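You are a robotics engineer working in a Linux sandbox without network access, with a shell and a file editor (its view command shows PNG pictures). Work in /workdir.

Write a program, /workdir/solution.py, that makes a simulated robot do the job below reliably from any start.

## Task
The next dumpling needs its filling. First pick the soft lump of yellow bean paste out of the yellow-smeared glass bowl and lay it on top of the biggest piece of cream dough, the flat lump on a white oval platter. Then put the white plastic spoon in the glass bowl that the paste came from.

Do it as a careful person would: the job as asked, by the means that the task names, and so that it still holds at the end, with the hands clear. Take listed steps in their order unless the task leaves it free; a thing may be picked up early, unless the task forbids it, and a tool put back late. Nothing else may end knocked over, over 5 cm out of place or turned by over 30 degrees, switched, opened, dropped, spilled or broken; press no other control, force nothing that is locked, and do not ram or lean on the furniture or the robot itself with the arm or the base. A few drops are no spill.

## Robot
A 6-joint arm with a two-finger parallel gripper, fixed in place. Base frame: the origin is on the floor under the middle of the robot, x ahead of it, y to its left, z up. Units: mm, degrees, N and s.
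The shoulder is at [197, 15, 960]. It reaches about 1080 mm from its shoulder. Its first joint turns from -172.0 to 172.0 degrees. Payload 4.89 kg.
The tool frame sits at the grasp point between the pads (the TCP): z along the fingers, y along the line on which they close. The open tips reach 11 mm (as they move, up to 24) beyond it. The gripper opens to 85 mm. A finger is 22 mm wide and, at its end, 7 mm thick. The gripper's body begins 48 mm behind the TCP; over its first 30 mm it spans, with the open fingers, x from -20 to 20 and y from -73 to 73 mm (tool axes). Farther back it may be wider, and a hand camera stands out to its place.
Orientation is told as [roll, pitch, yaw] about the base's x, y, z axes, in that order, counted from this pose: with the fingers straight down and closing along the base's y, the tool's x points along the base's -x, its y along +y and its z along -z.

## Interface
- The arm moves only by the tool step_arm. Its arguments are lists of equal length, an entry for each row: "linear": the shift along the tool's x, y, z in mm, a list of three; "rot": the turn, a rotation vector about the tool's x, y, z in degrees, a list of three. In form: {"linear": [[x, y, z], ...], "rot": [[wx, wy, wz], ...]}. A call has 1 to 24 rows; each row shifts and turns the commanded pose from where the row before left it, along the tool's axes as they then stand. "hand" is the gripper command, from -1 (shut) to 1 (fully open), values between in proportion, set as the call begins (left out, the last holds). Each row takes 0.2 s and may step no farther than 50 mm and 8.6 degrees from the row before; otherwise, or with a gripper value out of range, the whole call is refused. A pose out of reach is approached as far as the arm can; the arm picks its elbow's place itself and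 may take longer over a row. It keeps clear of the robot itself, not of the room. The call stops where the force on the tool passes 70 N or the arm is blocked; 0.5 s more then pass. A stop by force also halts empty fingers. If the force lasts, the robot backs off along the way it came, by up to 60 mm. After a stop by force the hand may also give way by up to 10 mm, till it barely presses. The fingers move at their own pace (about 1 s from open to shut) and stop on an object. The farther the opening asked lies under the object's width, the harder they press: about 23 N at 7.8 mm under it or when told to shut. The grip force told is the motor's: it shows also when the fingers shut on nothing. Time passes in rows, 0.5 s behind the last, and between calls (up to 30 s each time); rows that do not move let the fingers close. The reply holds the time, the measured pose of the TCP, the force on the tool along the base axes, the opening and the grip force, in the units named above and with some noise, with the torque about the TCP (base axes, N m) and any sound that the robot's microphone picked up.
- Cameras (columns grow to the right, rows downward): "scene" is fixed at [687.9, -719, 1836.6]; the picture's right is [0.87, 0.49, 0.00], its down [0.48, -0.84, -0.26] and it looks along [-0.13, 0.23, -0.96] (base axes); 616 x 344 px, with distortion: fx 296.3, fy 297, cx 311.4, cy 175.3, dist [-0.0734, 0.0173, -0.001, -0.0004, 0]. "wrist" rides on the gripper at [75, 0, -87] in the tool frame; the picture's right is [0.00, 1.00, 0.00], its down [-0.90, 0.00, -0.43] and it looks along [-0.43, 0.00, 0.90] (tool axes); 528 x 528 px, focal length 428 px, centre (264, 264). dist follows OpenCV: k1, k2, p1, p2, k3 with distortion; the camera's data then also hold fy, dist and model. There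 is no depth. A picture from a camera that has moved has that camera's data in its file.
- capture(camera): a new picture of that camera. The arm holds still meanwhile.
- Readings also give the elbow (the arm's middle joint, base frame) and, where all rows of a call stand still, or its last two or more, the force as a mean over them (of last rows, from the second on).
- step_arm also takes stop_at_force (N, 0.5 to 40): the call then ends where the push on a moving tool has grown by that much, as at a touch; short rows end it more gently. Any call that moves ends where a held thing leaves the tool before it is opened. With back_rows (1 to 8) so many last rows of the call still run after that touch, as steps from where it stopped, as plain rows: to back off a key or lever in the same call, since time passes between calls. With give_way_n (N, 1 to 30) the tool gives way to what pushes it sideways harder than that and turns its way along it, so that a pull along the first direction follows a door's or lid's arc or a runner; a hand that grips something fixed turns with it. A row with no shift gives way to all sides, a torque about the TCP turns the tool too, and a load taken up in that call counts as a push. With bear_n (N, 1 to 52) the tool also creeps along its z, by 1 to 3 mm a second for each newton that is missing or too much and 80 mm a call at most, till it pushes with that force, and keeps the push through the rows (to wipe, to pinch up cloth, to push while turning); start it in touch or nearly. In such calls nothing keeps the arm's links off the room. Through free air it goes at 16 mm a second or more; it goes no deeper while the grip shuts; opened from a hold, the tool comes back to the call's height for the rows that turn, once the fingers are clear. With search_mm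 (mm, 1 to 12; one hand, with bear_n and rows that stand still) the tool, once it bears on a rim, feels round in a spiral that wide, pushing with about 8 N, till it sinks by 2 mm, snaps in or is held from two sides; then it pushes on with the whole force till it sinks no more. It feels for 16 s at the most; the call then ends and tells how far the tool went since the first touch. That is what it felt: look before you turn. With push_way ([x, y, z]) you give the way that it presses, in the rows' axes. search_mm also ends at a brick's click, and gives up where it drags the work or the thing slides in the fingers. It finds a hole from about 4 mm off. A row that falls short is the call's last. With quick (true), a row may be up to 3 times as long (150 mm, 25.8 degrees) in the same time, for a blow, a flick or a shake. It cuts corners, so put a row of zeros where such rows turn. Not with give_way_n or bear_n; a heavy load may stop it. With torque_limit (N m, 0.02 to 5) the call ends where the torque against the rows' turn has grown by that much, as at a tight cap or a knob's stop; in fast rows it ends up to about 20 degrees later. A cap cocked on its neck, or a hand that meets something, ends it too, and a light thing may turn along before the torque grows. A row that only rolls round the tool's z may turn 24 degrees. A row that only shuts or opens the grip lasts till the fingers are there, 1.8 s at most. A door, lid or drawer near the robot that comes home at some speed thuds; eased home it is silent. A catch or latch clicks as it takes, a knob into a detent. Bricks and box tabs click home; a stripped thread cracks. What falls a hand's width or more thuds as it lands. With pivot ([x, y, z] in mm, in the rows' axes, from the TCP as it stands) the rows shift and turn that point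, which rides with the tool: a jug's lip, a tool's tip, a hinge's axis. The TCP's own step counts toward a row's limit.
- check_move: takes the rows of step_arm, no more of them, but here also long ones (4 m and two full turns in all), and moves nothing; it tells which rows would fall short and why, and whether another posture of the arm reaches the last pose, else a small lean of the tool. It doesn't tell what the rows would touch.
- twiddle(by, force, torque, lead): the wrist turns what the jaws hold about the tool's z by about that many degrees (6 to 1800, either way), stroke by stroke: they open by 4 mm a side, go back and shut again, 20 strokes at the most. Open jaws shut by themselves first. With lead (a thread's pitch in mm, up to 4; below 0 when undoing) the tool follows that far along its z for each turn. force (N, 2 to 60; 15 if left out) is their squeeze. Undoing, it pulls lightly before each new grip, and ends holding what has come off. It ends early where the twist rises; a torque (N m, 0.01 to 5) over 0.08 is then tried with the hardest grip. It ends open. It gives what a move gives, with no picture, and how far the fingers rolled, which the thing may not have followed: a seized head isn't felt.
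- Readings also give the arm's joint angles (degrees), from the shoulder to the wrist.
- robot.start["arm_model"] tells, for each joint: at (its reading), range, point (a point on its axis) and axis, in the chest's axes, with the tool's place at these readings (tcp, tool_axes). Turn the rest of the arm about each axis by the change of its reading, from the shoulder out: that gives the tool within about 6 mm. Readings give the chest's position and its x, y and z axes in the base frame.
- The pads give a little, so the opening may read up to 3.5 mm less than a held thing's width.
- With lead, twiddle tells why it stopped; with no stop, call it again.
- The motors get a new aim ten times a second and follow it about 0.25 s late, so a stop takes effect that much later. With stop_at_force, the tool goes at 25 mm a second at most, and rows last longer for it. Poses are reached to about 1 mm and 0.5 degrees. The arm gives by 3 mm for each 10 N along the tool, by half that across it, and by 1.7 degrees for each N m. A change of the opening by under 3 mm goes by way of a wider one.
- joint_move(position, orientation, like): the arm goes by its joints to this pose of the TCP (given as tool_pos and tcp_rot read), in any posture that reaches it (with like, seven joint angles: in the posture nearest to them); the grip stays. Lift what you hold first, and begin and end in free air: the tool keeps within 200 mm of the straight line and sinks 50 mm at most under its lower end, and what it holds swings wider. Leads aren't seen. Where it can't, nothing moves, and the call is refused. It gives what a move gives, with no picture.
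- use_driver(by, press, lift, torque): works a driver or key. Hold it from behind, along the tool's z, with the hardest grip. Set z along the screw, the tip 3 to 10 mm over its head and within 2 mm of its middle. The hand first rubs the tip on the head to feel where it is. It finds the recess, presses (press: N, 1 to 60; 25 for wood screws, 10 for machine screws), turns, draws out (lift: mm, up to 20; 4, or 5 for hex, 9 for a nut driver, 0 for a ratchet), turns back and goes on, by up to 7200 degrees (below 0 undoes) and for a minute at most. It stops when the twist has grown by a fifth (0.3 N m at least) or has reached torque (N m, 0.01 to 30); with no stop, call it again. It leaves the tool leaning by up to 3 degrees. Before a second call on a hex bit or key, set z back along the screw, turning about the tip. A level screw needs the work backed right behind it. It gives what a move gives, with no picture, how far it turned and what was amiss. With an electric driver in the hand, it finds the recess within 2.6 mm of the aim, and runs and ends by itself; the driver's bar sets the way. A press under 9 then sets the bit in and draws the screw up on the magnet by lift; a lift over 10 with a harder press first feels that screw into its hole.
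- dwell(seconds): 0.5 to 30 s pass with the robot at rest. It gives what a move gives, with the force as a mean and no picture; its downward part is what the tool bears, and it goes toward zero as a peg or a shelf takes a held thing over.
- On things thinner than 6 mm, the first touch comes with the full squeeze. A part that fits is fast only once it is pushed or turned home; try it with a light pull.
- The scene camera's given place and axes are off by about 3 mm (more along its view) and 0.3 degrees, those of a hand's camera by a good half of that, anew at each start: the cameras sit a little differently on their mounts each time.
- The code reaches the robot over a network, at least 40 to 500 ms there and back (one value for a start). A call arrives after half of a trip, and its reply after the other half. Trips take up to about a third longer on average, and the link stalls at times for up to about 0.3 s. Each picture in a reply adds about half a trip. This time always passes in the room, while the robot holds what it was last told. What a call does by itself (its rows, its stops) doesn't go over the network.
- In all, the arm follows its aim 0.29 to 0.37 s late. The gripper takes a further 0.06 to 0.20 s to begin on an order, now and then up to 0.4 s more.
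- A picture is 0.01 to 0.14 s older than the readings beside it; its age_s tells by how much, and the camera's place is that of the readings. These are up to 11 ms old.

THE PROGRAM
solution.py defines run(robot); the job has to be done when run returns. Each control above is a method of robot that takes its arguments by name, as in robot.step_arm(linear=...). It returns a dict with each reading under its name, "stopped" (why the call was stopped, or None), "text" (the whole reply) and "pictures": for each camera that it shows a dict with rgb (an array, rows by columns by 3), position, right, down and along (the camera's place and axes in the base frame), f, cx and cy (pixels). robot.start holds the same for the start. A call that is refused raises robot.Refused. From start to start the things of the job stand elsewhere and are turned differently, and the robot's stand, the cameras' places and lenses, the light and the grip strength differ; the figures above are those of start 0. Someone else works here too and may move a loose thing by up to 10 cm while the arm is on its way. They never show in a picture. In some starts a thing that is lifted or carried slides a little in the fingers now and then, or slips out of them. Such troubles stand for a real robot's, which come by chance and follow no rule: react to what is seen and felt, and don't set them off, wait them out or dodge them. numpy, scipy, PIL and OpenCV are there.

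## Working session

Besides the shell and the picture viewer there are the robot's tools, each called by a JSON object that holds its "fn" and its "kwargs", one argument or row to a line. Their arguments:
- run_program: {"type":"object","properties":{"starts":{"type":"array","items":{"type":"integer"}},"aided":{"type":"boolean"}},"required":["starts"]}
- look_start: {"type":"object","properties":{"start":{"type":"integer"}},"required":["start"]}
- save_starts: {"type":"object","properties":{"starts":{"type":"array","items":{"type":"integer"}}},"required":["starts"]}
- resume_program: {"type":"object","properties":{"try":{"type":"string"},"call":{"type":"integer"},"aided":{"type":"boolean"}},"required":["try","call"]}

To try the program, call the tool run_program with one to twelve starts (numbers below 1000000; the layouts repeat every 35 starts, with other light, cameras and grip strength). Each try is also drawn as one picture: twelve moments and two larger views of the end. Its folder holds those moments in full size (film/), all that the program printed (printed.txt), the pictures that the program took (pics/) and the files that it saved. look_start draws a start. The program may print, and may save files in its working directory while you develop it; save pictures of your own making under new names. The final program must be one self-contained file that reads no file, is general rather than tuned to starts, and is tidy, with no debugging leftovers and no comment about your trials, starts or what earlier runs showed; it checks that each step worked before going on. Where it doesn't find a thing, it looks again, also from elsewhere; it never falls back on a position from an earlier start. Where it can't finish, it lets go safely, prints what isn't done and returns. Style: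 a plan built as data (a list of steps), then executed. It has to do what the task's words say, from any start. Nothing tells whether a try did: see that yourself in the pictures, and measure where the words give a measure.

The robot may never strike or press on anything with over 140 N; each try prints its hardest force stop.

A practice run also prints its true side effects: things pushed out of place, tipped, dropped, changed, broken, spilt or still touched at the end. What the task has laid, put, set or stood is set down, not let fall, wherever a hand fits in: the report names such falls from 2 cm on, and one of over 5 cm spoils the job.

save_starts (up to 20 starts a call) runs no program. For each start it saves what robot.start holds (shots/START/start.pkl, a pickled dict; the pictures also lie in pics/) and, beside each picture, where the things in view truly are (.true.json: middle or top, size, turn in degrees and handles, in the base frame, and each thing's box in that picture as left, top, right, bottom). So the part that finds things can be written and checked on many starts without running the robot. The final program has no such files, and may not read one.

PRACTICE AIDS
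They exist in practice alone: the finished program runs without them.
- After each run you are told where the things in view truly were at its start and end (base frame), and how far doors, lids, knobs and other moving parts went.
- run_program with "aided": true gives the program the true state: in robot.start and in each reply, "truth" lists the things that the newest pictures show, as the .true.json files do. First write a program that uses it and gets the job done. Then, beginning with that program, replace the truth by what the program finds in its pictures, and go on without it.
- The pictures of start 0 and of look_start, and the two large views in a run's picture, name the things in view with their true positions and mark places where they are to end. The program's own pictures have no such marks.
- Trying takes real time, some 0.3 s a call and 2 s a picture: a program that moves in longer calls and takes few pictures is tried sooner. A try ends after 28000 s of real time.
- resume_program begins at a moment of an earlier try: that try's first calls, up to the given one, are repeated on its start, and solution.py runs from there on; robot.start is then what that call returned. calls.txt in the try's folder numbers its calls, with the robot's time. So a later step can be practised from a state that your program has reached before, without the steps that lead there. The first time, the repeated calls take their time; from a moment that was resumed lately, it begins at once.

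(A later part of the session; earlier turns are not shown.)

```bash
cd /workdir; ls; ls dev; wc -l dev/p*.py; cat dev/build.sh; cat dev/p1_geometry.py
```

```text
__pycache__
dev
pics
runs
shots
solution.py
start0
tab.py
aided.py
base.py
build.sh
data.py
drop.py
ev_scene.py
ev_wrist.py
exp_head.py
final.py
geo.py
harness.py
mont.py
p1_geometry.py
p2_vision.py
p3_arm.py
p4_job.bak
p4_job.py
pics.py
quiet.py
show.py
stats.py
watch.py
  182 dev/p1_geometry.py
  320 dev/p2_vision.py
  104 dev/p3_arm.py
  441 dev/p4_job.py
   10 dev/pics.py
 1057 total
#!/bin/bash
cd /workdir; cat dev/p1_geometry.py dev/p2_vision.py dev/p3_arm.py dev/p4_job.py > dev/final.py
if [ "$1" = final ]; then cp dev/final.py solution.py; else cat dev/final.py dev/harness.py "$@" > solution.py; fi
python3 -m py_compile solution.py && wc -l solution.py
"""Lay the bean paste on the big piece of dough, then put the spoon in the paste bowl.

The fixed camera gives rough places, the hand camera fine ones just before each
grip and release, and every last approach is guarded by touch. Units: mm, degrees.
"""
from collections import namedtuple
from itertools import product

import cv2
import numpy as np
from scipy.spatial import cKDTree
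from scipy.spatial.transform import Rotation

# Sizes of the things; heights count from the counter, whose own height is measured.
USUAL_COUNTER = 800.0
LUMP_MIDDLE = 5.5
DOUGH_MIDDLE, DOUGH_TOP = 12.0, 17.0
PLATTER_HEIGHT, PLATTER_AREA = 36.0, 63000.0
BOWL_RADIUS, BOWL_HEIGHT = 84.5, 64.0
BOWL_INSIDE = np.array([(0, 4.5), (29, 4.5), (38, 7.5), (48, 12), (57, 18.5), (65, 29),
                        (71.5, 40.5), (82, 64)])                        # radius, height
SPOON_SIDE = np.array([(-64.5, 2), (-62, 5.5), (-58, 9.2), (-50, 13.4), (-40, 15), (-31, 13.7),
                       (-23, 9.7), (-17, 5.2), (-9, 4.1), (9, 4.1), (30, 4.9), (55, 5.6),
                       (64.5, 4.2)])                                    # along, half width
SPOON_KEEL = np.array([(-64.5, -3), (-52, -8), (-40, -10), (-25, -7), (0, -2), (64.5, -2)])

UP = np.array([0.0, 0.0, 1.0])
CAMERA_AT = np.array([75.0, 0.0, -87.0])
SIGHT = np.array([-0.34, 0.0, 0.94])    # from the hand camera, just past the fingers

Pose = namedtuple("Pose", "at heading tilt")
Patch = namedtuple("Patch", "at outline", defaults=[None])
Spoon = namedtuple("Spoon", "at heading tilt")


class Setback(Exception):
    """A step did not work out; the plan goes on from the step named, if one is."""

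    def __init__(self, reason, resume=None):
        super().__init__(reason)
        self.resume = resume


# ---------------------------------------------------------------- geometry

def wrap(angle):
    return (angle + 180.0) % 360.0 - 180.0


def direction(heading, rise=0.0):
    """Unit vectors for compass headings and angles of rise."""
    h, r = np.broadcast_arrays(np.radians(heading), np.radians(rise))
    return np.stack([np.cos(h) * np.cos(r), np.sin(h) * np.cos(r), np.sin(r)], -1)


def heading_of(vector):
    return np.degrees(np.arctan2(vector[1], vector[0]))


def apart(a, b):
    """Horizontal distance."""
    return float(np.hypot(a[0] - b[0], a[1] - b[1]))


def breadth(points, heading):
    """Extent of the points across this heading."""
    return np.ptp(points @ direction(heading + 90))


def long_axis(points):
    return min(range(0, 180, 3), key=lambda heading: breadth(points, heading))


def at_height(point, z):
    return np.array([point[0], point[1], z], float)


def axes_of(heading, tilt):
    """Tool axes as columns: fingers down, then swung by tilt toward the heading."""
    return np.stack([-direction(heading, tilt), direction(heading + 90),
                     direction(heading, tilt - 90)], -1)


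def to_world(pose, points):
    return pose.at + np.asarray(points, float) @ axes_of(pose.heading, pose.tilt).T


def to_tool(pose, points):
    return (points - pose.at) @ axes_of(pose.heading, pose.tilt)


def shifted(pose, by):
    return pose._replace(at=pose.at + by)


def backed(pose, distance):
    """The pose drawn back along the fingers."""
    return pose._replace(at=to_world(pose, [0, 0, -distance]))


def tip_reach(opening):
    """How far the fingertips stand beyond the TCP; they swing on links."""
    return 0.945 * np.sqrt(57.15 ** 2 - (opening / 2 - 4.9) ** 2) - 29.6


def tips_height(pose, opening):
    return to_world(pose, [[x, 0, tip_reach(opening)] for x in (-11, 11)])[:, 2].min()


def finger_points(opening):
    """Points of the finger on the tool's +y side, with its linkage."""
    inner, tip, knuckle = opening / 2, tip_reach(opening), 58 + 0.18 * opening
    back = np.array([(11, inner + 7.5, tip), (11, inner + 8, tip - 14), (13, inner + 14, tip - 32),
                     (19, inner + 24, tip - 46), (19, knuckle, -62), (19, knuckle, -74)])
    levels = np.concatenate([np.linspace(a, b, 4) for a, b in zip(back, back[1:])])
    return np.array([(side * x, across, z) for x, y, z in levels for side in (-1, 0, 1)
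                     for across in np.linspace(inner, y, 3)])


def hand_points(opening):
    """Points of the whole hand in the tool frame: fingers, body, side box and camera."""
    finger = finger_points(opening)
    body = [39 * direction(a) + [0, 0, z] for a in range(0, 360, 15) for z in range(-150, -59, 10)]
    boxes = [list(product(*np.linspace(low, high, 5).T)) for low, high in
             (((-56, -21, -118), (-30, 21, -74)), ((60, -15, -116), (91, 15, -80)))]
    return np.concatenate([finger, finger * [1, -1, 1], body, *boxes])


def spoon_points(spoon, local):
    """Places (along, across, up) of the spoon in the base frame; poses may be arrays."""
    axes = np.stack([direction(spoon.heading, spoon.tilt), direction(spoon.heading + 90),
                     direction(spoon.heading, spoon.tilt + 90)], -2)
    return np.asarray(spoon.at)[..., None, :] + np.asarray(local, float) @ axes


def spoon_outline(count):
    """Points round the spoon and their outward normals, in its own axes."""
    along, half = SPOON_SIDE.T
    side = np.stack([along, half, np.interp(along, [-40, -17], [-2, 0])], 1)
    loop = np.concatenate([side, side[::-1] * [1, -1, 1], side[:1]])
    steps = np.linalg.norm(np.diff(loop, axis=0), axis=1)
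    run = np.concatenate([[0], np.cumsum(steps)])
    marks = (np.arange(count) * run[-1] / count - steps[-1] / 2) % run[-1]
    points = np.stack([np.interp(marks, run, column) for column in loop.T], 1)
    tangents = np.roll(points, -1, 0) - np.roll(points, 1, 0)
    normals = np.cross(UP, tangents)
    return points, normals / np.linalg.norm(normals, axis=1, keepdims=True)


def carried_spoon(pose, grip):
    """The spoon's pose, from the places of its middle and its handle in the tool frame."""
    middle, handle = to_world(pose, grip)
    axis = (handle - middle) / np.linalg.norm(handle - middle)
    return Spoon(middle, heading_of(axis), np.degrees(np.arcsin(axis[2])))


def resting_place(spoon):
    """Where the middle of a spoon, so turned, lies in the bowl, counted from the bowl's foot."""
    along, up = SPOON_KEEL.T
    slides = np.arange(-20.0, 31.0)[:, None] * direction(spoon.heading)
    keel = spoon_points(spoon._replace(at=slides), np.stack([along, 0 * along, up], 1))
    lifts = np.max(np.interp(np.linalg.norm(keel[..., :2], axis=-1), *BOWL_INSIDE.T)
                   - keel[..., 2], axis=1)
    return slides[np.argmin(lifts)] + lifts.min() * UP


def bowl_wall(rim):
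    """Points of the wall of the bowl that has the middle of its rim here."""
    radii = np.linspace(48, BOWL_INSIDE[-1, 0], 18)
    return np.concatenate([rim + (radius + 1.5) * direction(np.arange(0, 360, 2.0))
                           + (np.interp(radius, *BOWL_INSIDE.T) - BOWL_HEIGHT) * UP
                           for radius in radii])


def crossing(eyes, points):
    """Where two lines of sight meet, and by how much they miss each other."""
    rays = [(p - e) / np.linalg.norm(p - e) for e, p in zip(eyes, points)]
    s, t = np.linalg.lstsq(np.stack([rays[0], -rays[1]], 1), eyes[1] - eyes[0], rcond=None)[0]
    a, b = eyes[0] + s * rays[0], eyes[1] + t * rays[1]
    return (a + b) / 2, float(np.linalg.norm(a - b))
```

```bash
cd /workdir; cat dev/p2_vision.py
```

```text
# ---------------------------------------------------------------- seeing

def blur(image, sigma):
    return cv2.GaussianBlur(image, (0, 0), sigma) if sigma > 0.3 else image


def disc(radius):
    size = 2 * max(1, round(radius)) + 1
    return cv2.getStructuringElement(cv2.MORPH_ELLIPSE, (size, size))


def opened(mask, radius):
    return cv2.morphologyEx(mask.astype(np.uint8), cv2.MORPH_OPEN, disc(radius))


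def closed(mask, radius):
    return cv2.morphologyEx(mask.astype(np.uint8), cv2.MORPH_CLOSE, disc(radius))


def grown(mask, radius):
    return cv2.dilate(mask.astype(np.uint8), disc(radius)) > 0


def outlines(mask):
    return cv2.findContours(mask.astype(np.uint8), cv2.RETR_EXTERNAL, cv2.CHAIN_APPROX_NONE)[0]


def filled(shape, contour):
    return cv2.drawContours(np.zeros(shape, np.uint8), [contour], 0, 1, -1) > 0


def stone_colour(rgb):
    """Mean colour of the speckled counter, against which all colours are judged."""
    rgb = rgb.astype(np.float32) + 4
    grey, smooth = np.log(rgb[..., 1]), blur(rgb, 3)
    speckle = cv2.medianBlur(np.abs(blur(grey, 0.7) - blur(grey, 3)), 5)
    speckle = cv2.erode(blur(speckle, 2), disc(4))
    plain = (smooth.min(2) > 0.65 * smooth.max(2)) & (smooth[..., 1] > 0.6 * np.median(rgb))
    stone = smooth[plain & (speckle >= np.percentile(speckle[plain], 75))]
    return np.median(stone / stone[:, 1:2], 0)


def channels(rgb):
    """Log brightness, and red and blue relative to green."""
    logs = np.log(np.maximum(rgb, 1))
    return logs[..., 1], logs[..., 0] - logs[..., 1], logs[..., 2] - logs[..., 1]


class View:
    """One picture with its camera, balanced so that the counter is grey."""

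    def __init__(self, picture, stone, correction=0.0):
        self.picture = picture
        self.eye = np.array(picture["position"], float) + correction
        self.axes = np.array([picture[k] for k in ("right", "down", "along")], float).T
        raw = picture["rgb"]
        rgb = (raw.astype(np.float32) + 4) / stone.astype(np.float32)
        burnt_yellow = (raw[..., 0] > 245) & (raw[..., 2] < 180)
        rgb[..., 0] = np.maximum(rgb[..., 0], 1.1 * rgb[..., 1] * burnt_yellow)
        self.rgb = rgb
        self.clear = np.ones(raw.shape[:2], np.float32)

    def project(self, points):
        local = (np.asarray(points, float) - self.eye) @ self.axes
        depth = np.maximum(local[..., 2], 1.0)
        x, y = (np.clip(local[..., k] / depth, -1.6, 1.6) for k in (0, 1))
        k1, k2, p1, p2, k3 = self.picture.get("dist", np.zeros(5))
        r2 = x * x + y * y
        gain = 1 + r2 * (k1 + r2 * (k2 + r2 * k3))
        x, y = (x * gain + 2 * p1 * x * y + p2 * (r2 + 2 * x * x),
                y * gain + 2 * p2 * x * y + p1 * (r2 + 2 * y * y))
        f = self.picture["f"]
        return np.stack([f * x + self.picture["cx"] - 0.5,
                         self.picture.get("fy", f) * y + self.picture["cy"] - 0.5],
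                        -1).astype(np.float32)

    def hide(self, points, margin=3):
        """Leave out the part of the picture that these points cover."""
        hull = cv2.convexHull(np.round(self.project(points)).astype(np.int32))
        self.clear[grown(filled(self.clear.shape, hull), margin)] = 0

    def pixel_size(self, point):
        return np.linalg.norm(point - self.eye) / self.picture["f"]

    def sample(self, points, image):
        """Values of the image at a table of points, and which of them are in sight."""
        where = self.project(points)
        return (cv2.remap(image, where, None, cv2.INTER_LINEAR, borderMode=cv2.BORDER_REPLICATE),
                cv2.remap(self.clear, where, None, cv2.INTER_LINEAR) > 0.99)


class Chart:
    """A square of a level plane, as the view shows it, seen from straight above."""

    def __init__(self, view, centre, half, cell):
        self.cell = cell
        self.corner = np.array(centre, float) - [half, half, 0]
        count = int(2 * half / cell) + 1
        points = self.place(np.stack(np.meshgrid(np.arange(count), np.arange(count)), -1))
        image = blur(view.rgb, 0.4 * cell / view.pixel_size(np.array(centre, float)))
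        self.rgb, self.seen = view.sample(points, image)

    def place(self, cells):
        cells = np.asarray(cells, float)
        return self.corner + np.insert(cells * self.cell, 2, 0, axis=-1)

    def colours(self, smoothing=0.0):
        return channels(blur(self.rgb, smoothing / self.cell))


def cell_for(view, point, finest):
    return float(np.clip(0.5 * view.pixel_size(point), finest, 2.0))


def find_lump(view, near, radius):
    """The compact lump, deep yellow or browned by a pinch; the smear is paler and ragged."""
    chart = Chart(view, near, radius + 25, cell_for(view, near, 0.5))
    _, red, blue = chart.colours(0.7)
    coloured = chart.seen & ((blue < -0.42) | ((red > 0.18) & (blue < -0.1))) & (red < 0.6)
    least_richness = 0.81 - 0.055 * chart.cell      # from afar the colour is washed out
    best, best_rank = None, 0.0
    for least_red in (-0.03, 0.035, 0.07):
        yellow = closed(coloured & (red > least_red), 1 / chart.cell)
        for contour in outlines(opened(yellow, 2.5 / chart.cell)):
            area = (cv2.contourArea(contour) + len(contour) / 2) * chart.cell ** 2
            if not 160 < area < 1100:
                continue
            short, long = sorted(np.add(cv2.minAreaRect(contour)[1], 1) * chart.cell)
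            inside = filled(yellow.shape, contour)
            depth, warmth = -np.percentile(blue[inside], 25), np.median(red[inside])
            at = chart.place(np.argwhere(inside).mean(0)[::-1])
            if (long > 55 or area < 0.6 * short * long or depth < 0.48
                    or depth + 3 * warmth < least_richness or apart(at, near) > radius):
                continue
            around = grown(inside, 10 / chart.cell) & ~inside
            alone = 1 - np.mean(blue[around] < -0.35)
            rank = (min(depth, 0.75) + 4 * min(warmth, 0.11) + 0.5 * alone
                    + 0.3 * min(area / 500, 1) - 0.2 * apart(at, near) / radius)
            if rank > best_rank + 0.03:
                best, best_rank = Patch(at, chart.place(contour[:, 0])), rank
    return best


def find_clutter(view, near):
    """Square millimetres round the lump that are taken up by something other than the ground."""
    chart = Chart(view, near, 50, 1.0)
    _, red, blue = chart.colours(1.5)
    warmth = red - blue
    other = (np.abs(warmth - np.median(warmth)) > 0.12) | (np.abs(red - np.median(red)) > 0.2)
    other &= chart.seen & ~grown(blue < -0.3, 4)
    return chart.place(np.argwhere(opened(other, 2))[:, ::-1])


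def find_rims(view, near, radius):
    """Middles of the bowls' rims, each with the share of yellow inside; near is at rim height."""
    chart = Chart(view, near, radius + BOWL_RADIUS + 10, cell_for(view, near, 1.5))
    light = chart.colours(1.3)[0]
    _, red, blue = chart.colours(2.0)
    seen = ~grown(~chart.seen, 3)
    slope = np.stack(np.gradient(light, chart.cell)[::-1])
    slope *= seen / (np.hypot(*slope) + 0.015)
    span = int(BOWL_RADIUS / chart.cell) + 3
    offsets = np.stack(np.meshgrid(*[np.arange(-span, span + 1) * chart.cell] * 2))
    distance = np.maximum(np.hypot(*offsets), 1e-6)
    ring = np.clip(1 - np.abs(distance - BOWL_RADIUS - 0.7) / (1.5 * chart.cell), 0, 1)
    ring, inside = ring / ring.sum(), (distance < BOWL_RADIUS) / np.sum(distance < BOWL_RADIUS)

    def gather(image, kernel):
        return cv2.filter2D(image.astype(np.float32), -1, kernel, borderType=cv2.BORDER_CONSTANT)

    votes = -sum(gather(s, ring * o / distance) for s, o in zip(slope, offsets))
    score = votes / np.sqrt(np.maximum(gather(seen, ring), 0.45))
    yellow = gather(seen * (blue < -0.2) * (red > -0.05) * (red < 0.12), inside)
    convincing = 0.2 if radius < 200 else 0.39      # a wide search meets more chance rings
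    rims = []
    while score.max() > convincing:
        cell = cv2.minMaxLoc(score)[3]
        rims.append((chart.place(cell), yellow[cell[::-1]]))
        cv2.circle(score, cell, int(1.7 * BOWL_RADIUS / chart.cell), 0, -1)
    return [rim for rim in rims if apart(rim[0], near) <= radius]


def find_bowl(view, near, radius):
    """The glass bowl that is smeared with more yellow than the lump alone would show."""
    at, yellow = max(find_rims(view, near, radius), key=lambda rim: rim[1], default=(None, 0))
    return Patch(at) if yellow > 0.034 else None


def white_patches(chart):
    """Convex outlines of the large bluish-white surfaces, each with its own mask."""
    light, red, blue = chart.colours(1.5)
    white = chart.seen & (red - blue < -0.17) & (red - blue > -0.42) & (red > -0.17)
    if not white.any():
        return []
    white &= light > np.percentile(light[white], 70) - 0.45
    white = closed(opened(white, 3 / chart.cell), 3 / chart.cell)
    return [(cv2.convexHull(c), filled(white.shape, c) & (white > 0)) for c in outlines(white)
            if cv2.contourArea(c) * chart.cell ** 2 > 4000]


def dough_within(chart, hull, white):
    """Inner radius and core of the widest cream patch on this platter, paste included."""
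    light, red, blue = (c - np.median(c[white]) for c in chart.colours(0.8))
    inside = ~grown(~filled(white.shape, hull), 4 / chart.cell)
    paste = grown((red - blue > 0.6) & (red > 0.08), 4.5 / chart.cell)
    cream = ((red - blue > 0.075) & (red > 0.02) & (light > -0.55)) | paste
    cream &= inside & chart.seen
    for gap in cv2.findContours(cream.astype(np.uint8), cv2.RETR_LIST, cv2.CHAIN_APPROX_NONE)[0]:
        if cv2.contourArea(gap) * chart.cell ** 2 < 120:
            cream |= filled(cream.shape, gap)
    depth = cv2.distanceTransform(cream.astype(np.uint8), cv2.DIST_L2, 5) * chart.cell
    if not 16 < depth.max() < 33:
        return None
    labels = cv2.connectedComponents((depth > 0.75 * depth.max()).astype(np.uint8))[1]
    core = chart.place(np.argwhere(labels == labels.flat[np.argmax(depth)])[:, ::-1])
    return depth.max(), Patch(core.mean(0), core)


def find_dough(view, near, radius):
    """Middle of the biggest piece of dough on a white platter."""
    chart = Chart(view, near, radius + 110, cell_for(view, near, 0.8))
    found = [dough_within(chart, *patch) for patch in white_patches(chart)]
    found = [f for f in found if f and apart(f[1].at, near) <= radius]
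    return max(found, key=lambda f: f[0])[1] if found else None


def find_platter_rim(view, near):
    """Points round the rim of the platter at this place; none unless all of it is in sight."""
    chart = Chart(view, near, 330, 2.0)
    for hull, _ in white_patches(chart):
        whole = 0.75 < cv2.contourArea(hull) * chart.cell ** 2 / PLATTER_AREA < 1.25
        if whole and cv2.pointPolygonTest(hull, [330 / chart.cell] * 2, False) > 0:
            return chart.place(outlines(filled(chart.seen.shape, hull))[0][:, 0])
    return np.empty((0, 3))


def spoon_edge(inner, outer):
    """How much a step of colour looks like the spoon's edge: it is whiter than the counter
    and the glass, and warmer than the platter."""
    (light_a, red_a, blue_a), (light_b, red_b, blue_b) = inner, outer
    whiter = (light_a + blue_a - light_b - blue_b) / 0.16
    warmer = (red_a - blue_a - red_b + blue_b) / 0.08
    tint = np.exp(-((red_a - blue_a + 0.145) / 0.11) ** 4)
    return np.tanh(np.maximum(whiter, np.minimum(warmer, 4 + 2 * whiter))) * tint


def fit_spoon(views, start, spread):
    """Fit the spoon's outline to the views; spread is that of x, y, z, heading and tilt."""
    points, normals = spoon_outline(80)
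    random = np.random.default_rng(0)
    first, spread = np.array([*start.at, start.heading, start.tilt]), np.array(spread, float)
    mean, scatter = first, np.diag(spread ** 2)
    for width in (3.0, 2.0, 1.2):
        gaps = [max(width, view.pixel_size(start.at)) for view in views]
        images = [blur(v.rgb, 0.45 * g / v.pixel_size(start.at)) for v, g in zip(views, gaps)]
        for _ in range(6):
            tries = random.multivariate_normal(mean, scatter, 300)
            poses = Spoon(tries[:, :3], tries[:, 3], tries[:, 4])
            scores = []
            for view, image, gap in zip(views, images, gaps):
                inner, seen_in = view.sample(spoon_points(poses, points - gap * normals), image)
                outer, seen_out = view.sample(spoon_points(poses, points + gap * normals), image)
                seen = seen_in & seen_out
                edge = spoon_edge(channels(inner), channels(outer))
                scores.append((edge * seen).sum(1) / np.maximum(seen.sum(1), 0.6 * len(points)))
            rank = np.mean(scores, 0) - 0.002 * (((tries - first) / spread) ** 2).sum(1)
            best = np.argsort(-rank)[:30]
            mean = tries[best].mean(0)
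            scatter = 1.3 * np.cov(tries[best].T) + np.diag((0.02 * spread) ** 2)
    return Spoon(mean[:3], wrap(mean[3]), mean[4]), float(np.min(scores, 0)[best[0]])


def find_spoon(view, near, radius):
    """Slide the spoon's outline over the view in all directions and refine the best match."""
    pad = 60
    chart = Chart(view, near, radius + 75, 1.6)
    colours = np.stack(chart.colours(1.3))
    edges = []
    for heading in range(0, 360, 15):
        step = np.round(direction(heading)[:2] * 2.2).astype(int)
        inner, outer = (np.roll(colours, tuple(s * step), (2, 1)) for s in (1, -1))
        edge = np.where(chart.seen, spoon_edge(inner, outer), 0.3).astype(np.float32)
        edges.append(np.pad(edge, pad))
    points, normals = spoon_outline(40)
    size, matches = len(chart.seen), []
    for heading, tilt in product(range(0, 360, 4), (0.0, 14.0)):
        outline = spoon_points(Spoon(near, heading, tilt), points) - view.eye
        cells = (view.eye + outline * (near[2] - view.eye[2]) / outline[:, 2:] - near) / chart.cell
        cells = np.clip(np.round(cells).astype(int), -pad, pad) + pad
        ways = np.round((heading_of(normals.T) + heading) / 15).astype(int) % len(edges)
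        total = sum(edges[w][y:y + size, x:x + size] for (x, y, _), w in zip(cells, ways))
        _, peak, _, cell = cv2.minMaxLoc(total)
        matches.append((peak, Spoon(chart.place(cell), heading, tilt)))
    rough = max(matches, key=lambda match: match[0])[1]
    spoon, score = fit_spoon([view], rough, (4, 4, 8, 3, 6))
    return spoon if score > 0.55 and apart(spoon.at, near) <= radius else None


def counter_height(views, near):
    """The level at which the counter's speckles coincide in two views."""
    def likeness(z, cell):
        charts = [Chart(view, at_height(near, z), 110, cell) for view in views]
        both = charts[0].seen & charts[1].seen
        a, b = ((c.colours()[0] - c.colours(4 * cell)[0]).clip(-0.2, 0.2)[both] for c in charts)
        return float(a @ b / (np.linalg.norm(a) * np.linalg.norm(b) + 1e-9))

    rough = max(near[2] + np.arange(-80.0, 81, 8), key=lambda z: likeness(z, 2.5))
    fine = max(rough + np.arange(-6, 6.1, 0.5), key=lambda z: likeness(z, 1.0))
    if likeness(fine, 1.0) < 0.25:
        raise Setback("the counter's height cannot be made out")
    return fine


Thing = namedtuple("Thing", "name find height")
PASTE = Thing("bean paste", find_lump, LUMP_MIDDLE)
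DOUGH = Thing("big piece of dough", find_dough, DOUGH_MIDDLE)
BOWL = Thing("paste bowl", find_bowl, BOWL_HEIGHT)
SPOON = Thing("spoon", find_spoon, 20.0)
```

```bash
cd /workdir; cat dev/p3_arm.py
```

```text
# ---------------------------------------------------------------- moving

class Arm:
    """The arm and its gripper, commanded in the base frame."""

    def __init__(self, robot):
        self.robot = robot
        model = robot.start["arm_model"]
        joints, axes = np.array(model["point"]), np.array(model["axis"])
        in_plane = joints - np.outer(joints @ axes[1], axes[1])
        self.base = np.array(robot.start["chest position"]) + joints[0]
        self.span = np.linalg.norm(in_plane[[3, 4]] - in_plane[[1, 3]], axis=1).sum()
        self.offset = (joints[5] - joints[0]) @ axes[1]
        self.wrist_link = abs((joints[6] - joints[5]) @ axes[5])
        self.hand_length = abs((model["tcp"] - joints[5]) @ axes[6])
        self.reading = robot.start
        self.take_bearings()

    @property
    def pose(self):
        _, pitch, yaw = self.reading["tcp_rot"]
        return Pose(np.array(self.reading["tool_pos"], float), yaw, -pitch)

    @property
    def opening(self):
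        return self.reading["grip_width"]

    def take_bearings(self):
        """After a stop the rows count from where the tool is, not from where it was sent."""
        turn = Rotation.from_euler("xyz", self.reading["tcp_rot"], degrees=True)
        self.aim, self.aim_axes = self.pose, turn.as_matrix() @ axes_of(0, 0)

    def outward(self, point):
        return heading_of(point - self.base)

    def reaches(self, pose):
        """Whether the elbow and the last joint stay short of their limits."""
        x, _, z = axes_of(pose.heading, pose.tilt).T
        wrist = pose.at - self.hand_length * z - self.base
        radius = np.hypot(*wrist[:2])
        if radius < 2 * self.offset:
            return False
        across = direction(heading_of(wrist) + np.degrees(np.arccos(self.offset / radius)))
        link = np.cross(across, z) / np.linalg.norm(np.cross(across, z))
        stretch = np.linalg.norm(wrist + self.wrist_link * link - self.offset * across)
        return stretch < self.span - 12 and link @ x > np.cos(np.radians(150))

    def line_to(self, goal, step):
        """Poses along the straight way, turning so that the wrist does not wind up."""
        ends = [[*p.at, self.outward(p.at) + wrap(p.heading - self.outward(p.at)), p.tilt]
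                for p in (self.aim, goal)]
        change = np.subtract(*ends)
        count = int(max(np.linalg.norm(change[:3]) / step, np.linalg.norm(change[3:]) / 7)) + 1
        return [Pose(row[:3], *row[3:]) for row in np.linspace(*ends, count + 1)[1:]]

    def send(self, goal, step, **options):
        """Go straight to the goal; returns why the arm stopped short, if it did."""
        poses = self.line_to(goal, step) + [goal, goal]
        for first in range(0, len(poses), 24):
            linear, rot = [], []
            for pose in poses[first:first + 24]:
                axes = axes_of(pose.heading, pose.tilt)
                turn = Rotation.from_matrix(self.aim_axes.T @ axes)
                linear.append(((pose.at - self.aim.at) @ self.aim_axes).tolist())
                rot.append(turn.as_rotvec(degrees=True).tolist())
                self.aim, self.aim_axes = pose, axes
            try:
                self.reading = self.robot.step_arm(linear=linear, rot=rot, **options)
            except self.robot.Refused as refusal:
                self.take_bearings()
                raise Setback(f"a move was refused ({refusal})") from refusal
            if self.reading["stopped"]:
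                self.take_bearings()
                return self.reading["stopped"]
        miss = np.linalg.norm(self.pose.at - goal.at)
        if miss > 4:
            self.take_bearings()
        if miss > 10:
            raise Setback("the arm fell short of its aim")
        return None

    def move(self, goal, step=35.0, **options):
        """A move on which nothing is to be met."""
        stopped = self.send(goal, step, **options)
        if stopped:
            raise Setback(f"the arm was stopped ({stopped})")

    def feel(self, goal, force, step=3.0):
        """Go on gently until a touch; returns whether there was one."""
        return bool(self.send(goal, step, stop_at_force=force))

    def set_opening(self, opening):
        self.reading = self.robot.step_arm(linear=[[0, 0, 0]], rot=[[0, 0, 0]],
                                           hand=float(np.clip(opening / 42.5 - 1, -1, 1)))

    def close_softly(self, width, opening):
        """Close on something soft by shallow strokes; a deep one would bring a hard squeeze."""
        first, *further = np.arange(opening, max(width - 3, opening + 1), 2.8)[::-1]
        self.set_opening(first)
        for stroke in further:
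            self.set_opening(stroke + 11)
            self.set_opening(stroke)
```

```bash
cd /workdir; cat dev/p4_job.py
```

```text
# ---------------------------------------------------------------- the job

HIGH_LOOK, LOW_LOOK = 300.0, 175.0      # from the hand camera to what it looks at
FREE_HEIGHT = 120.0                     # of the fingertips, when the empty hand travels
LAST_STRETCH = 12 * UP                  # every grip and release ends straight down
MARGIN = 12.0                           # wished for between the hand and the dishes
PINCH_ROOM = 11.0                       # by which the open fingers are wider than the lump
SPOON_REST_TILT = 13.0

Option = namedtuple("Option", "cost pose entry opening closed", defaults=[None])


class Job:
    """What is known of the room, and the steps of the job."""

    def __init__(self, robot):
        self.robot, self.arm = robot, Arm(robot)
        self.attempt = 0                # how often the step at hand has failed
        self.counter, self.counter_felt = USUAL_COUNTER, False
        self.stone = {}
        self.scene_correction = np.zeros(3)
        self.places = {}
        self.other_dishes = np.empty((0, 3))
        self.held = None                # the thing in the hand,
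        self.taken = None               # the option by which it was gripped
        self.grip = None                # and where it is in the tool frame
        self.blocked = []               # poses on the way to which the hand met something
        self.squeeze = 0.83             # opening on the paste, as a share of its width

    # ---- looking

    def view_of(self, camera, picture=None):
        picture = picture or self.robot.capture(camera=camera)["pictures"][camera]
        if camera not in self.stone:
            self.stone[camera] = stone_colour(picture["rgb"])
        if camera == "scene":
            return View(picture, self.stone[camera], self.scene_correction)
        view = View(picture, self.stone[camera])
        for side in (1, -1):
            view.hide(to_world(self.arm.pose, finger_points(self.arm.opening) * [1, side, 1]))
        return view

    def look_pose(self, target, distance, side=0.0):
        seen_at = CAMERA_AT + [0, side, 0] + distance * SIGHT
        for tilt in range(-5, 46, 3):
            pose = Pose(np.zeros(3), self.arm.outward(target), tilt)
            pose = shifted(pose, target - to_world(pose, seen_at))
            if self.arm.reaches(pose):
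                return pose
        return None

    def look(self, target, distance=HIGH_LOOK, side=0.0):
        pose = self.look_pose(target, distance, side)
        if pose is None:
            raise Setback("the place to look at is out of reach")
        self.arm.move(pose, 25.0 if self.held else 40.0)
        view = self.view_of("wrist")
        if self.held is PASTE:
            half = self.arm.opening / 2
            view.hide(to_world(self.arm.pose, list(product((-22, 22), (-half, half), (12, 28)))))
        return view

    def expected(self, thing):
        """Where the thing was last seen; failing that, at the dough or amid the fixed picture."""
        picture = self.robot.start["pictures"]["scene"]
        eye, along = np.array(picture["position"]), np.array(picture["along"])
        middle = eye + along * (self.counter - eye[2]) / along[2]
        return at_height(self.places.get(thing, self.places.get(DOUGH, middle)),
                         self.counter + thing.height)

    def spot(self, thing, view, near, radius):
        """Look for the thing in this view and note its place."""
        found = thing.find(view, near, radius)
        if found:
            self.places[thing] = found.at
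        return found

    def spot_in_scene(self, thing, scene):
        return self.spot(thing, scene, self.expected(thing), 450 if thing is SPOON else 750)

    def search(self, thing):
        """Look for a missing thing from above and from all round, with both cameras."""
        middle = self.expected(thing)
        for shift in [0 * UP, *(160 * direction(np.arange(0, 360, 60)))]:
            if self.look_pose(middle + shift, HIGH_LOOK):
                self.rise(FREE_HEIGHT)
                if (self.spot(thing, self.look(middle + shift), middle + shift, 150)
                        or self.spot_in_scene(thing, self.view_of("scene"))):
                    return
        raise Setback(f"the {thing.name} is not to be seen")

    def locate(self, thing, distance=HIGH_LOOK):
        """Bring the thing into the middle of the hand camera's view; returns it and the view."""
        if thing not in self.places:
            self.search(thing)
        for side in (0, 0, 30, -30):
            aim = self.places[thing]
            view = self.look(aim, distance, side)
            found = self.spot(thing, view, aim, 120)
            if found and apart(found.at, aim) < 30:
                return found, view
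            if not found:
                self.search(thing)
                distance = HIGH_LOOK
        raise Setback(f"the {thing.name} cannot be seen clearly")

    def second_look(self, view, target):
        """Note the bowl if this view has it, then look from beside, away from the glass."""
        self.spot(BOWL, view, at_height(target, self.counter + BOWL_HEIGHT), 190)
        side = np.copysign(70, (self.expected(BOWL) - target) @ view.axes[:, 0])
        return self.look(target, side=side)

    def lies_at(self, thing, support, leeway):
        """Whether the thing is seen to lie at the middle of its support."""
        self.rise(FREE_HEIGHT)
        found, view = self.locate(thing)
        if apart(found.at, self.expected(support)) > 150:
            return False
        under = self.spot(support, view, self.expected(support), 120) or self.locate(support)[0]
        return apart(found.at, under.at) < leeway

    # ---- choosing and making moves

    def choose(self, options):
        """The cheapest option in reach, counting want of room and likeness to blocked tries."""
        bowl = [bowl_wall(self.expected(BOWL))] if BOWL in self.places else []
        dishes = cKDTree(np.concatenate([self.other_dishes, *bowl]))
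        best, least = None, np.inf
        for option in sorted(options, key=lambda option: option.cost):
            pose = option.pose
            if option.cost >= least:
                break
            way = [pose] + [backed(shifted(pose, LAST_STRETCH), back) for back in (0, 20, 40, 70)]
            if not all(map(self.arm.reaches, way + self.arm.line_to(option.entry, 40))):
                continue
            hand = hand_points(option.opening)
            room = dishes.query(np.concatenate([to_world(stop, hand) for stop in way]),
                                distance_upper_bound=MARGIN)[0].min()
            repeats = sum(apart(old.at, pose.at) < 30 and abs(old.tilt - pose.tilt) < 12
                          and abs(wrap(old.heading - pose.heading)) < 45 for old in self.blocked)
            cost = option.cost + 8 * max(MARGIN - room, 0) + 40 * repeats
            if room > 3 and cost < least:
                best, least = option, cost
        if best is None:
            raise Setback("there is no way to get the hand there")
        return best

    def raised(self, pose, height):
        """The pose drawn back along the fingers till their tips are so high over the counter."""
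        lack = self.counter + height - tips_height(pose, self.arm.opening)
        return backed(pose, max(lack, 0) / np.cos(np.radians(pose.tilt)))

    def rise(self, height, step=20.0):
        goal = self.raised(self.arm.aim, height)
        if np.linalg.norm(goal.at - self.arm.aim.at) > 2:
            self.arm.move(goal, step)

    def pick_option(self, cost, pose, opening, closed=None):
        entry = self.raised(shifted(pose, LAST_STRETCH), FREE_HEIGHT)
        return Option(cost, pose, entry, opening, closed)

    def hover(self, option):
        """Come down along the fingers to a little short of a grip, and look from there."""
        self.arm.set_opening(option.opening)
        self.arm.move(option.entry)
        if self.arm.feel(backed(shifted(option.pose, LAST_STRETCH), 50), 4.0, 5.0):
            self.blocked.append(option.pose)
            raise Setback("something is in the hand's way")
        return self.view_of("wrist")

    def lower(self, pose, force, overshoot):
        """Go on to the pose and past it until a touch; returns how far above it that came."""
        touched = (self.arm.feel(shifted(pose, LAST_STRETCH), force + 1, 5.0)
                   or self.arm.feel(shifted(pose, -overshoot * UP), force, 2.0))
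        return self.arm.pose.at[2] - pose.at[2] if touched else None

    def release(self, opening):
        self.arm.set_opening(opening)
        self.held = None
        self.rise(FREE_HEIGHT, 15.0)

    def lost(self, resume):
        thing, self.held = self.held, None
        self.places[thing] = at_height(self.arm.pose.at, self.counter + thing.height)
        return Setback(f"the {thing.name} is not in the hand", resume)

    # ---- the steps: the room

    def survey(self):
        """Measure the counter's height and take everything's place from the fixed camera."""
        picture = self.robot.start["pictures"]["scene"]
        scene = self.view_of("scene", picture)
        if not self.spot_in_scene(PASTE, scene):
            self.spot_in_scene(DOUGH, scene)
            self.search(PASTE)
        middle = at_height(self.expected(PASTE), self.counter)
        views = [self.look(middle, HIGH_LOOK + 30 * (1 + self.attempt), side) for side in (40, -40)]
        self.counter = counter_height(views, middle)
        self.places[PASTE] = self.expected(PASTE)
        rough = self.spot_in_scene(PASTE, scene)
        exact = rough and find_lump(views[1], rough.at, 20)
        if exact:
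            self.scene_correction = exact.at - rough.at
            scene = self.view_of("scene", picture)
        for thing in (PASTE, DOUGH, BOWL, SPOON):
            self.spot_in_scene(thing, scene)
        rims = find_rims(scene, at_height(middle, self.counter + BOWL_HEIGHT), 450)
        bowls = [bowl_wall(at) for at, _ in rims if apart(at, self.expected(BOWL)) > 30]
        platter = at_height(self.expected(DOUGH), self.counter + PLATTER_HEIGHT)
        self.other_dishes = np.concatenate([find_platter_rim(scene, platter), *bowls])

    def correct_heights(self, by):
        """The first touch tells by how much the hand camera misjudges heights."""
        self.counter, self.counter_felt = self.counter + by, True
        self.places = {thing: at + by * UP for thing, at in self.places.items()}

    # ---- the steps: the paste

    def pinches(self, lump, clutter):
        """Ways to pinch the lump: across it or, where room is short, by its ends."""
        axis, bowl = long_axis(lump.outline), self.expected(BOWL)
        for quarter, skew, tilt in product(range(4), range(-20, 21, 10), range(-30, 31, 5)):
            heading, end_on = axis + 90 * quarter + skew, quarter % 2
            opening = breadth(lump.outline, heading) + PINCH_ROOM
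            closed = (self.squeeze - 0.13 * end_on) * breadth(lump.outline, heading - skew)
            tips = lump.at + 11 * np.sin(np.radians(tilt)) * direction(heading)
            pose = backed(Pose(tips, heading, tilt), tip_reach(closed))
            pose = shifted(pose, (lump.at[2] - LUMP_MIDDLE - tips_height(pose, closed)) * UP)
            sight = to_world(backed(pose, 60), CAMERA_AT) - lump.at
            through_glass = (apart(lump.at + sight * BOWL_HEIGHT / sight[2], bowl) - 15
                             < BOWL_RADIUS < apart(lump.at, bowl))
            offsets = np.abs(to_tool(Pose(tips, heading, 0), clutter))
            underfoot = np.sum((offsets[:, 0] < 12) & (offsets[:, 1] < opening / 2 + 8))
            cost = (25 * end_on + 0.6 * abs(skew) + abs(tilt) + 30 * through_glass
                    + 0.25 * underfoot + 0.03 * abs(wrap(heading - self.arm.outward(lump.at))))
            yield self.pick_option(cost, pose, opening, closed)

    def grip_paste(self):
        self.rise(FREE_HEIGHT)
        lump, view = self.locate(PASTE)
        other_view = self.second_look(view, lump.at)
        other = find_lump(other_view, lump.at, 25)
        if not other:
            raise Setback("the paste is no longer where it was")
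        at, miss = crossing([view.eye, other_view.eye], [lump.at, other.at])
        if miss > 5 or not -12 < at[2] - self.counter < 45:
            raise Setback("the two views of the paste disagree")
        self.places[PASTE] = at

        option = self.choose(self.pinches(Patch(at, lump.outline), find_clutter(view, at)))
        lump = find_lump(self.hover(option), at, 10)
        if not lump:
            raise Setback("the paste is no longer where it was")
        pose = shifted(option.pose, lump.at - at)
        touch = self.lower(pose, 2.5, 15)
        if touch is None or touch > 11:
            self.blocked.append(pose)
            raise Setback("the fingertips did not come down beside the paste")
        floor = tips_height(self.arm.pose, self.arm.opening)
        if not self.counter_felt:
            self.correct_heights(floor - max(at[2] - LUMP_MIDDLE - 1.5, self.counter))
        lift = floor + 1.2 - tips_height(self.arm.aim, option.closed)
        self.arm.move(shifted(self.arm.aim, lift * UP))
        self.arm.close_softly(option.opening - PINCH_ROOM, option.closed)
        self.held, self.taken = PASTE, option._replace(pose=self.arm.aim)
        self.grip = to_tool(self.arm.pose, at_height(lump.at, floor + LUMP_MIDDLE))

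    def paste_in_hand(self):
        """The lump between the fingers; if it is gone, the next pinch will be firmer."""
        lump = find_lump(self.view_of("wrist"), to_world(self.arm.pose, self.grip), 16)
        if not lump:
            self.squeeze = max(self.squeeze - 0.05, 0.73)
            raise self.lost("check paste")
        self.grip = to_tool(self.arm.pose, lump.at)
        return lump

    def lay_paste(self):
        """Carry the lump low, and let it go just over the dough, lengthwise."""
        self.rise(BOWL_HEIGHT + 14, 10.0)
        lump, heading = self.paste_in_hand(), self.arm.pose.heading
        dough, _ = self.locate(DOUGH, LOW_LOOK)
        axis, options = long_axis(dough.outline), []
        for turn in range(-180, 180, 10):
            pose = Pose(np.zeros(3), heading + turn, self.taken.pose.tilt)
            lift = self.counter + DOUGH_TOP + 1.7 - tips_height(pose, self.arm.opening)
            pose = shifted(pose, at_height(dough.at - to_world(pose, self.grip), lift))
            cost = (breadth(lump.outline, axis - turn)
                    + 0.08 * abs(wrap(pose.heading - self.arm.pose.heading)))
            options.append(Option(cost, pose, shifted(pose, 40 * UP), self.arm.opening + 9))
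        option = self.choose(options)
        self.arm.move(option.entry, 15.0)
        self.paste_in_hand()
        pose = shifted(option.pose, at_height(dough.at - to_world(option.pose, self.grip), 0))
        touch = self.lower(pose, 1.5, 0)
        if touch is not None and touch > 12:
            raise Setback("the hand was stopped above the dough")
        self.places[PASTE] = at_height(dough.at, self.counter + DOUGH_TOP + LUMP_MIDDLE)
        self.release(option.opening)

    def check_paste(self):
        if not self.lies_at(PASTE, DOUGH, 14):
            raise Setback("the paste does not lie on the dough", "grip paste")

    # ---- the steps: the spoon

    def spoon_grips(self, spoon):
        """Ways to grip the handle: best at the neck, leaning as the hand must at the bowl."""
        bowl = at_height(self.expected(BOWL), self.counter + 115)
        outward = self.arm.outward(bowl)
        needed = next((tilt for tilt in range(14, 27, 2) if self.arm.reaches(
            Pose(bowl + 12 * direction(outward), outward, tilt))), 28)
        for along, opening, flip, lean in product((-2, 16, 34, 52), (28, 19), (1, -1),
                                                  range(-20, 21, 2)):
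            point = spoon_points(spoon, [[along, 0, 2]])[0]
            pose = Pose(point, spoon.heading + 90 - 90 * flip, flip * spoon.tilt + lean)
            cost = abs(flip * SPOON_REST_TILT + lean - needed) + along + 2 * (28 - opening)
            yield self.pick_option(cost, backed(pose, tip_reach(opening) - 10), opening)

    def note_spoon_grip(self, spoon):
        self.grip = to_tool(self.arm.pose, spoon_points(spoon, [[0, 0, 0], [50, 0, 0]])) * [1, 0, 1]

    def grip_spoon(self):
        self.rise(FREE_HEIGHT)
        spoon, view = self.locate(SPOON)
        views = [view, self.second_look(view, spoon.at)]
        spoon, score = fit_spoon(views, spoon._replace(tilt=7.0), (3, 3, 10, 2, 10))
        if score < 0.55:
            raise Setback("the two views of the spoon disagree")
        self.places[SPOON] = spoon.at
        self.spot_in_scene(BOWL, self.view_of("scene"))

        option = self.choose(self.spoon_grips(spoon))
        nearer, score = fit_spoon([self.hover(option)], spoon, (3, 3, 2, 2, 2))
        if score < 0.55:
            raise Setback("the spoon is no longer where it was")
        pose = shifted(option.pose, nearer.at - spoon.at)
        touch = self.lower(pose, 2.5, 9)
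        if touch is not None and touch > 12:
            self.blocked.append(pose)
            raise Setback("the fingertips did not come down beside the handle")
        self.arm.move(backed(self.arm.aim, 1.5))
        self.arm.set_opening(0)
        if not 4 < self.arm.opening < 15:
            self.release(option.opening)
            raise Setback("the fingers did not close on the handle")
        self.held, self.taken = SPOON, option._replace(pose=self.arm.aim)
        self.note_spoon_grip(nearer)

    def check_spoon_held(self):
        if self.arm.opening < 3:
            raise self.lost("grip spoon")

    def lift_spoon(self):
        """Ease the spoon up and away from what its tip rests against, then lift it."""
        self.check_spoon_held()
        spoon = carried_spoon(self.arm.pose, self.grip)
        self.arm.move(shifted(self.arm.aim, 3 * direction(spoon.heading) + 15 * UP), 6.0)
        self.rise(BOWL_HEIGHT + 30)
        self.check_spoon_held()

    def put_spoon(self):
        """Lower the spoon into the bowl, lying as it will rest, until it touches."""
        self.check_spoon_held()
        self.rise(BOWL_HEIGHT + 30)
        bowl, view = self.locate(BOWL, LOW_LOOK)
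        self.check_spoon_held()
        spoon, score = fit_spoon([view], carried_spoon(self.arm.pose, self.grip), (6, 6, 3, 1, 2))
        if score > 0.5:
            self.note_spoon_grip(spoon)

        foot, options = at_height(bowl.at, self.counter), []
        for turn, tilt in product(range(-135, 136, 15), range(-30, 43, 2)):
            pose = Pose(np.zeros(3), self.arm.outward(foot) + turn, tilt)
            spoon = carried_spoon(pose, self.grip)
            if -6 < spoon.tilt < 28:
                pose = shifted(pose, foot + resting_place(spoon) - spoon.at)
                cost = abs(spoon.tilt - SPOON_REST_TILT) + 0.5 * abs(tilt) + 0.1 * abs(turn)
                options.append(Option(cost, pose, shifted(pose, 60 * UP), 22.0))
        option = self.choose(options)
        self.arm.move(option.entry, 15.0)
        touch = self.lower(option.pose, 1.5, 14)
        self.check_spoon_held()
        if touch is None or touch > min(18 + 6 * self.attempt, 32):
            self.blocked.append(option.pose)
            self.arm.move(option.entry, 15.0)
            raise Setback("the spoon did not come to rest in the bowl")
        self.places[SPOON] = carried_spoon(self.arm.pose, self.grip).at
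        self.release(option.opening)

    def check_spoon(self):
        if not self.lies_at(SPOON, BOWL, 35):
            raise Setback("the spoon does not lie in the bowl", "grip spoon")

    def leave_safely(self):
        """Set down what is in the hand where it was taken, and draw the hand clear."""
        self.rise(FREE_HEIGHT)
        if self.held:
            self.arm.move(self.taken.entry, 25.0)
            self.arm.feel(self.taken.pose, 1.5)
            self.release(self.taken.opening)


Step = namedtuple("Step", "name action goal tries")
PLAN = [
    Step("survey", Job.survey, "find the things", 3),
    Step("grip paste", Job.grip_paste, "pinch the bean paste", 8),
    Step("lay paste", Job.lay_paste, "lay it on the biggest piece of dough", 8),
    Step("check paste", Job.check_paste, "see that it lies there", 7),
    Step("grip spoon", Job.grip_spoon, "grip the spoon", 8),
    Step("lift spoon", Job.lift_spoon, "lift it", 8),
    Step("put spoon", Job.put_spoon, "put it in the paste bowl", 10),
    Step("check spoon", Job.check_spoon, "see that it lies there", 4),
    Step("check again", Job.check_paste, "see that the paste has stayed on the dough", 3),
]


def run(robot):
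    job = Job(robot)
    names = [step.name for step in PLAN]
    failures = dict.fromkeys(names, 0)
    index = 0
    while index < len(PLAN):
        step = PLAN[index]
        job.attempt = failures[step.name]
        try:
            step.action(job)
            index += 1
        except Setback as setback:
            print(f"{step.name}: {setback}")
            failures[step.name] += 1
            index = names.index(setback.resume or step.name)
            if failures[step.name] >= step.tries:
                break
    if index == len(PLAN):
        print("Done: the paste lies on the dough and the spoon in the paste bowl.")
        return
    try:
        job.leave_safely()
    except Setback as setback:
        print(f"leaving: {setback}")
    print("Not done: " + "; ".join(step.goal for step in PLAN[index:]))
```

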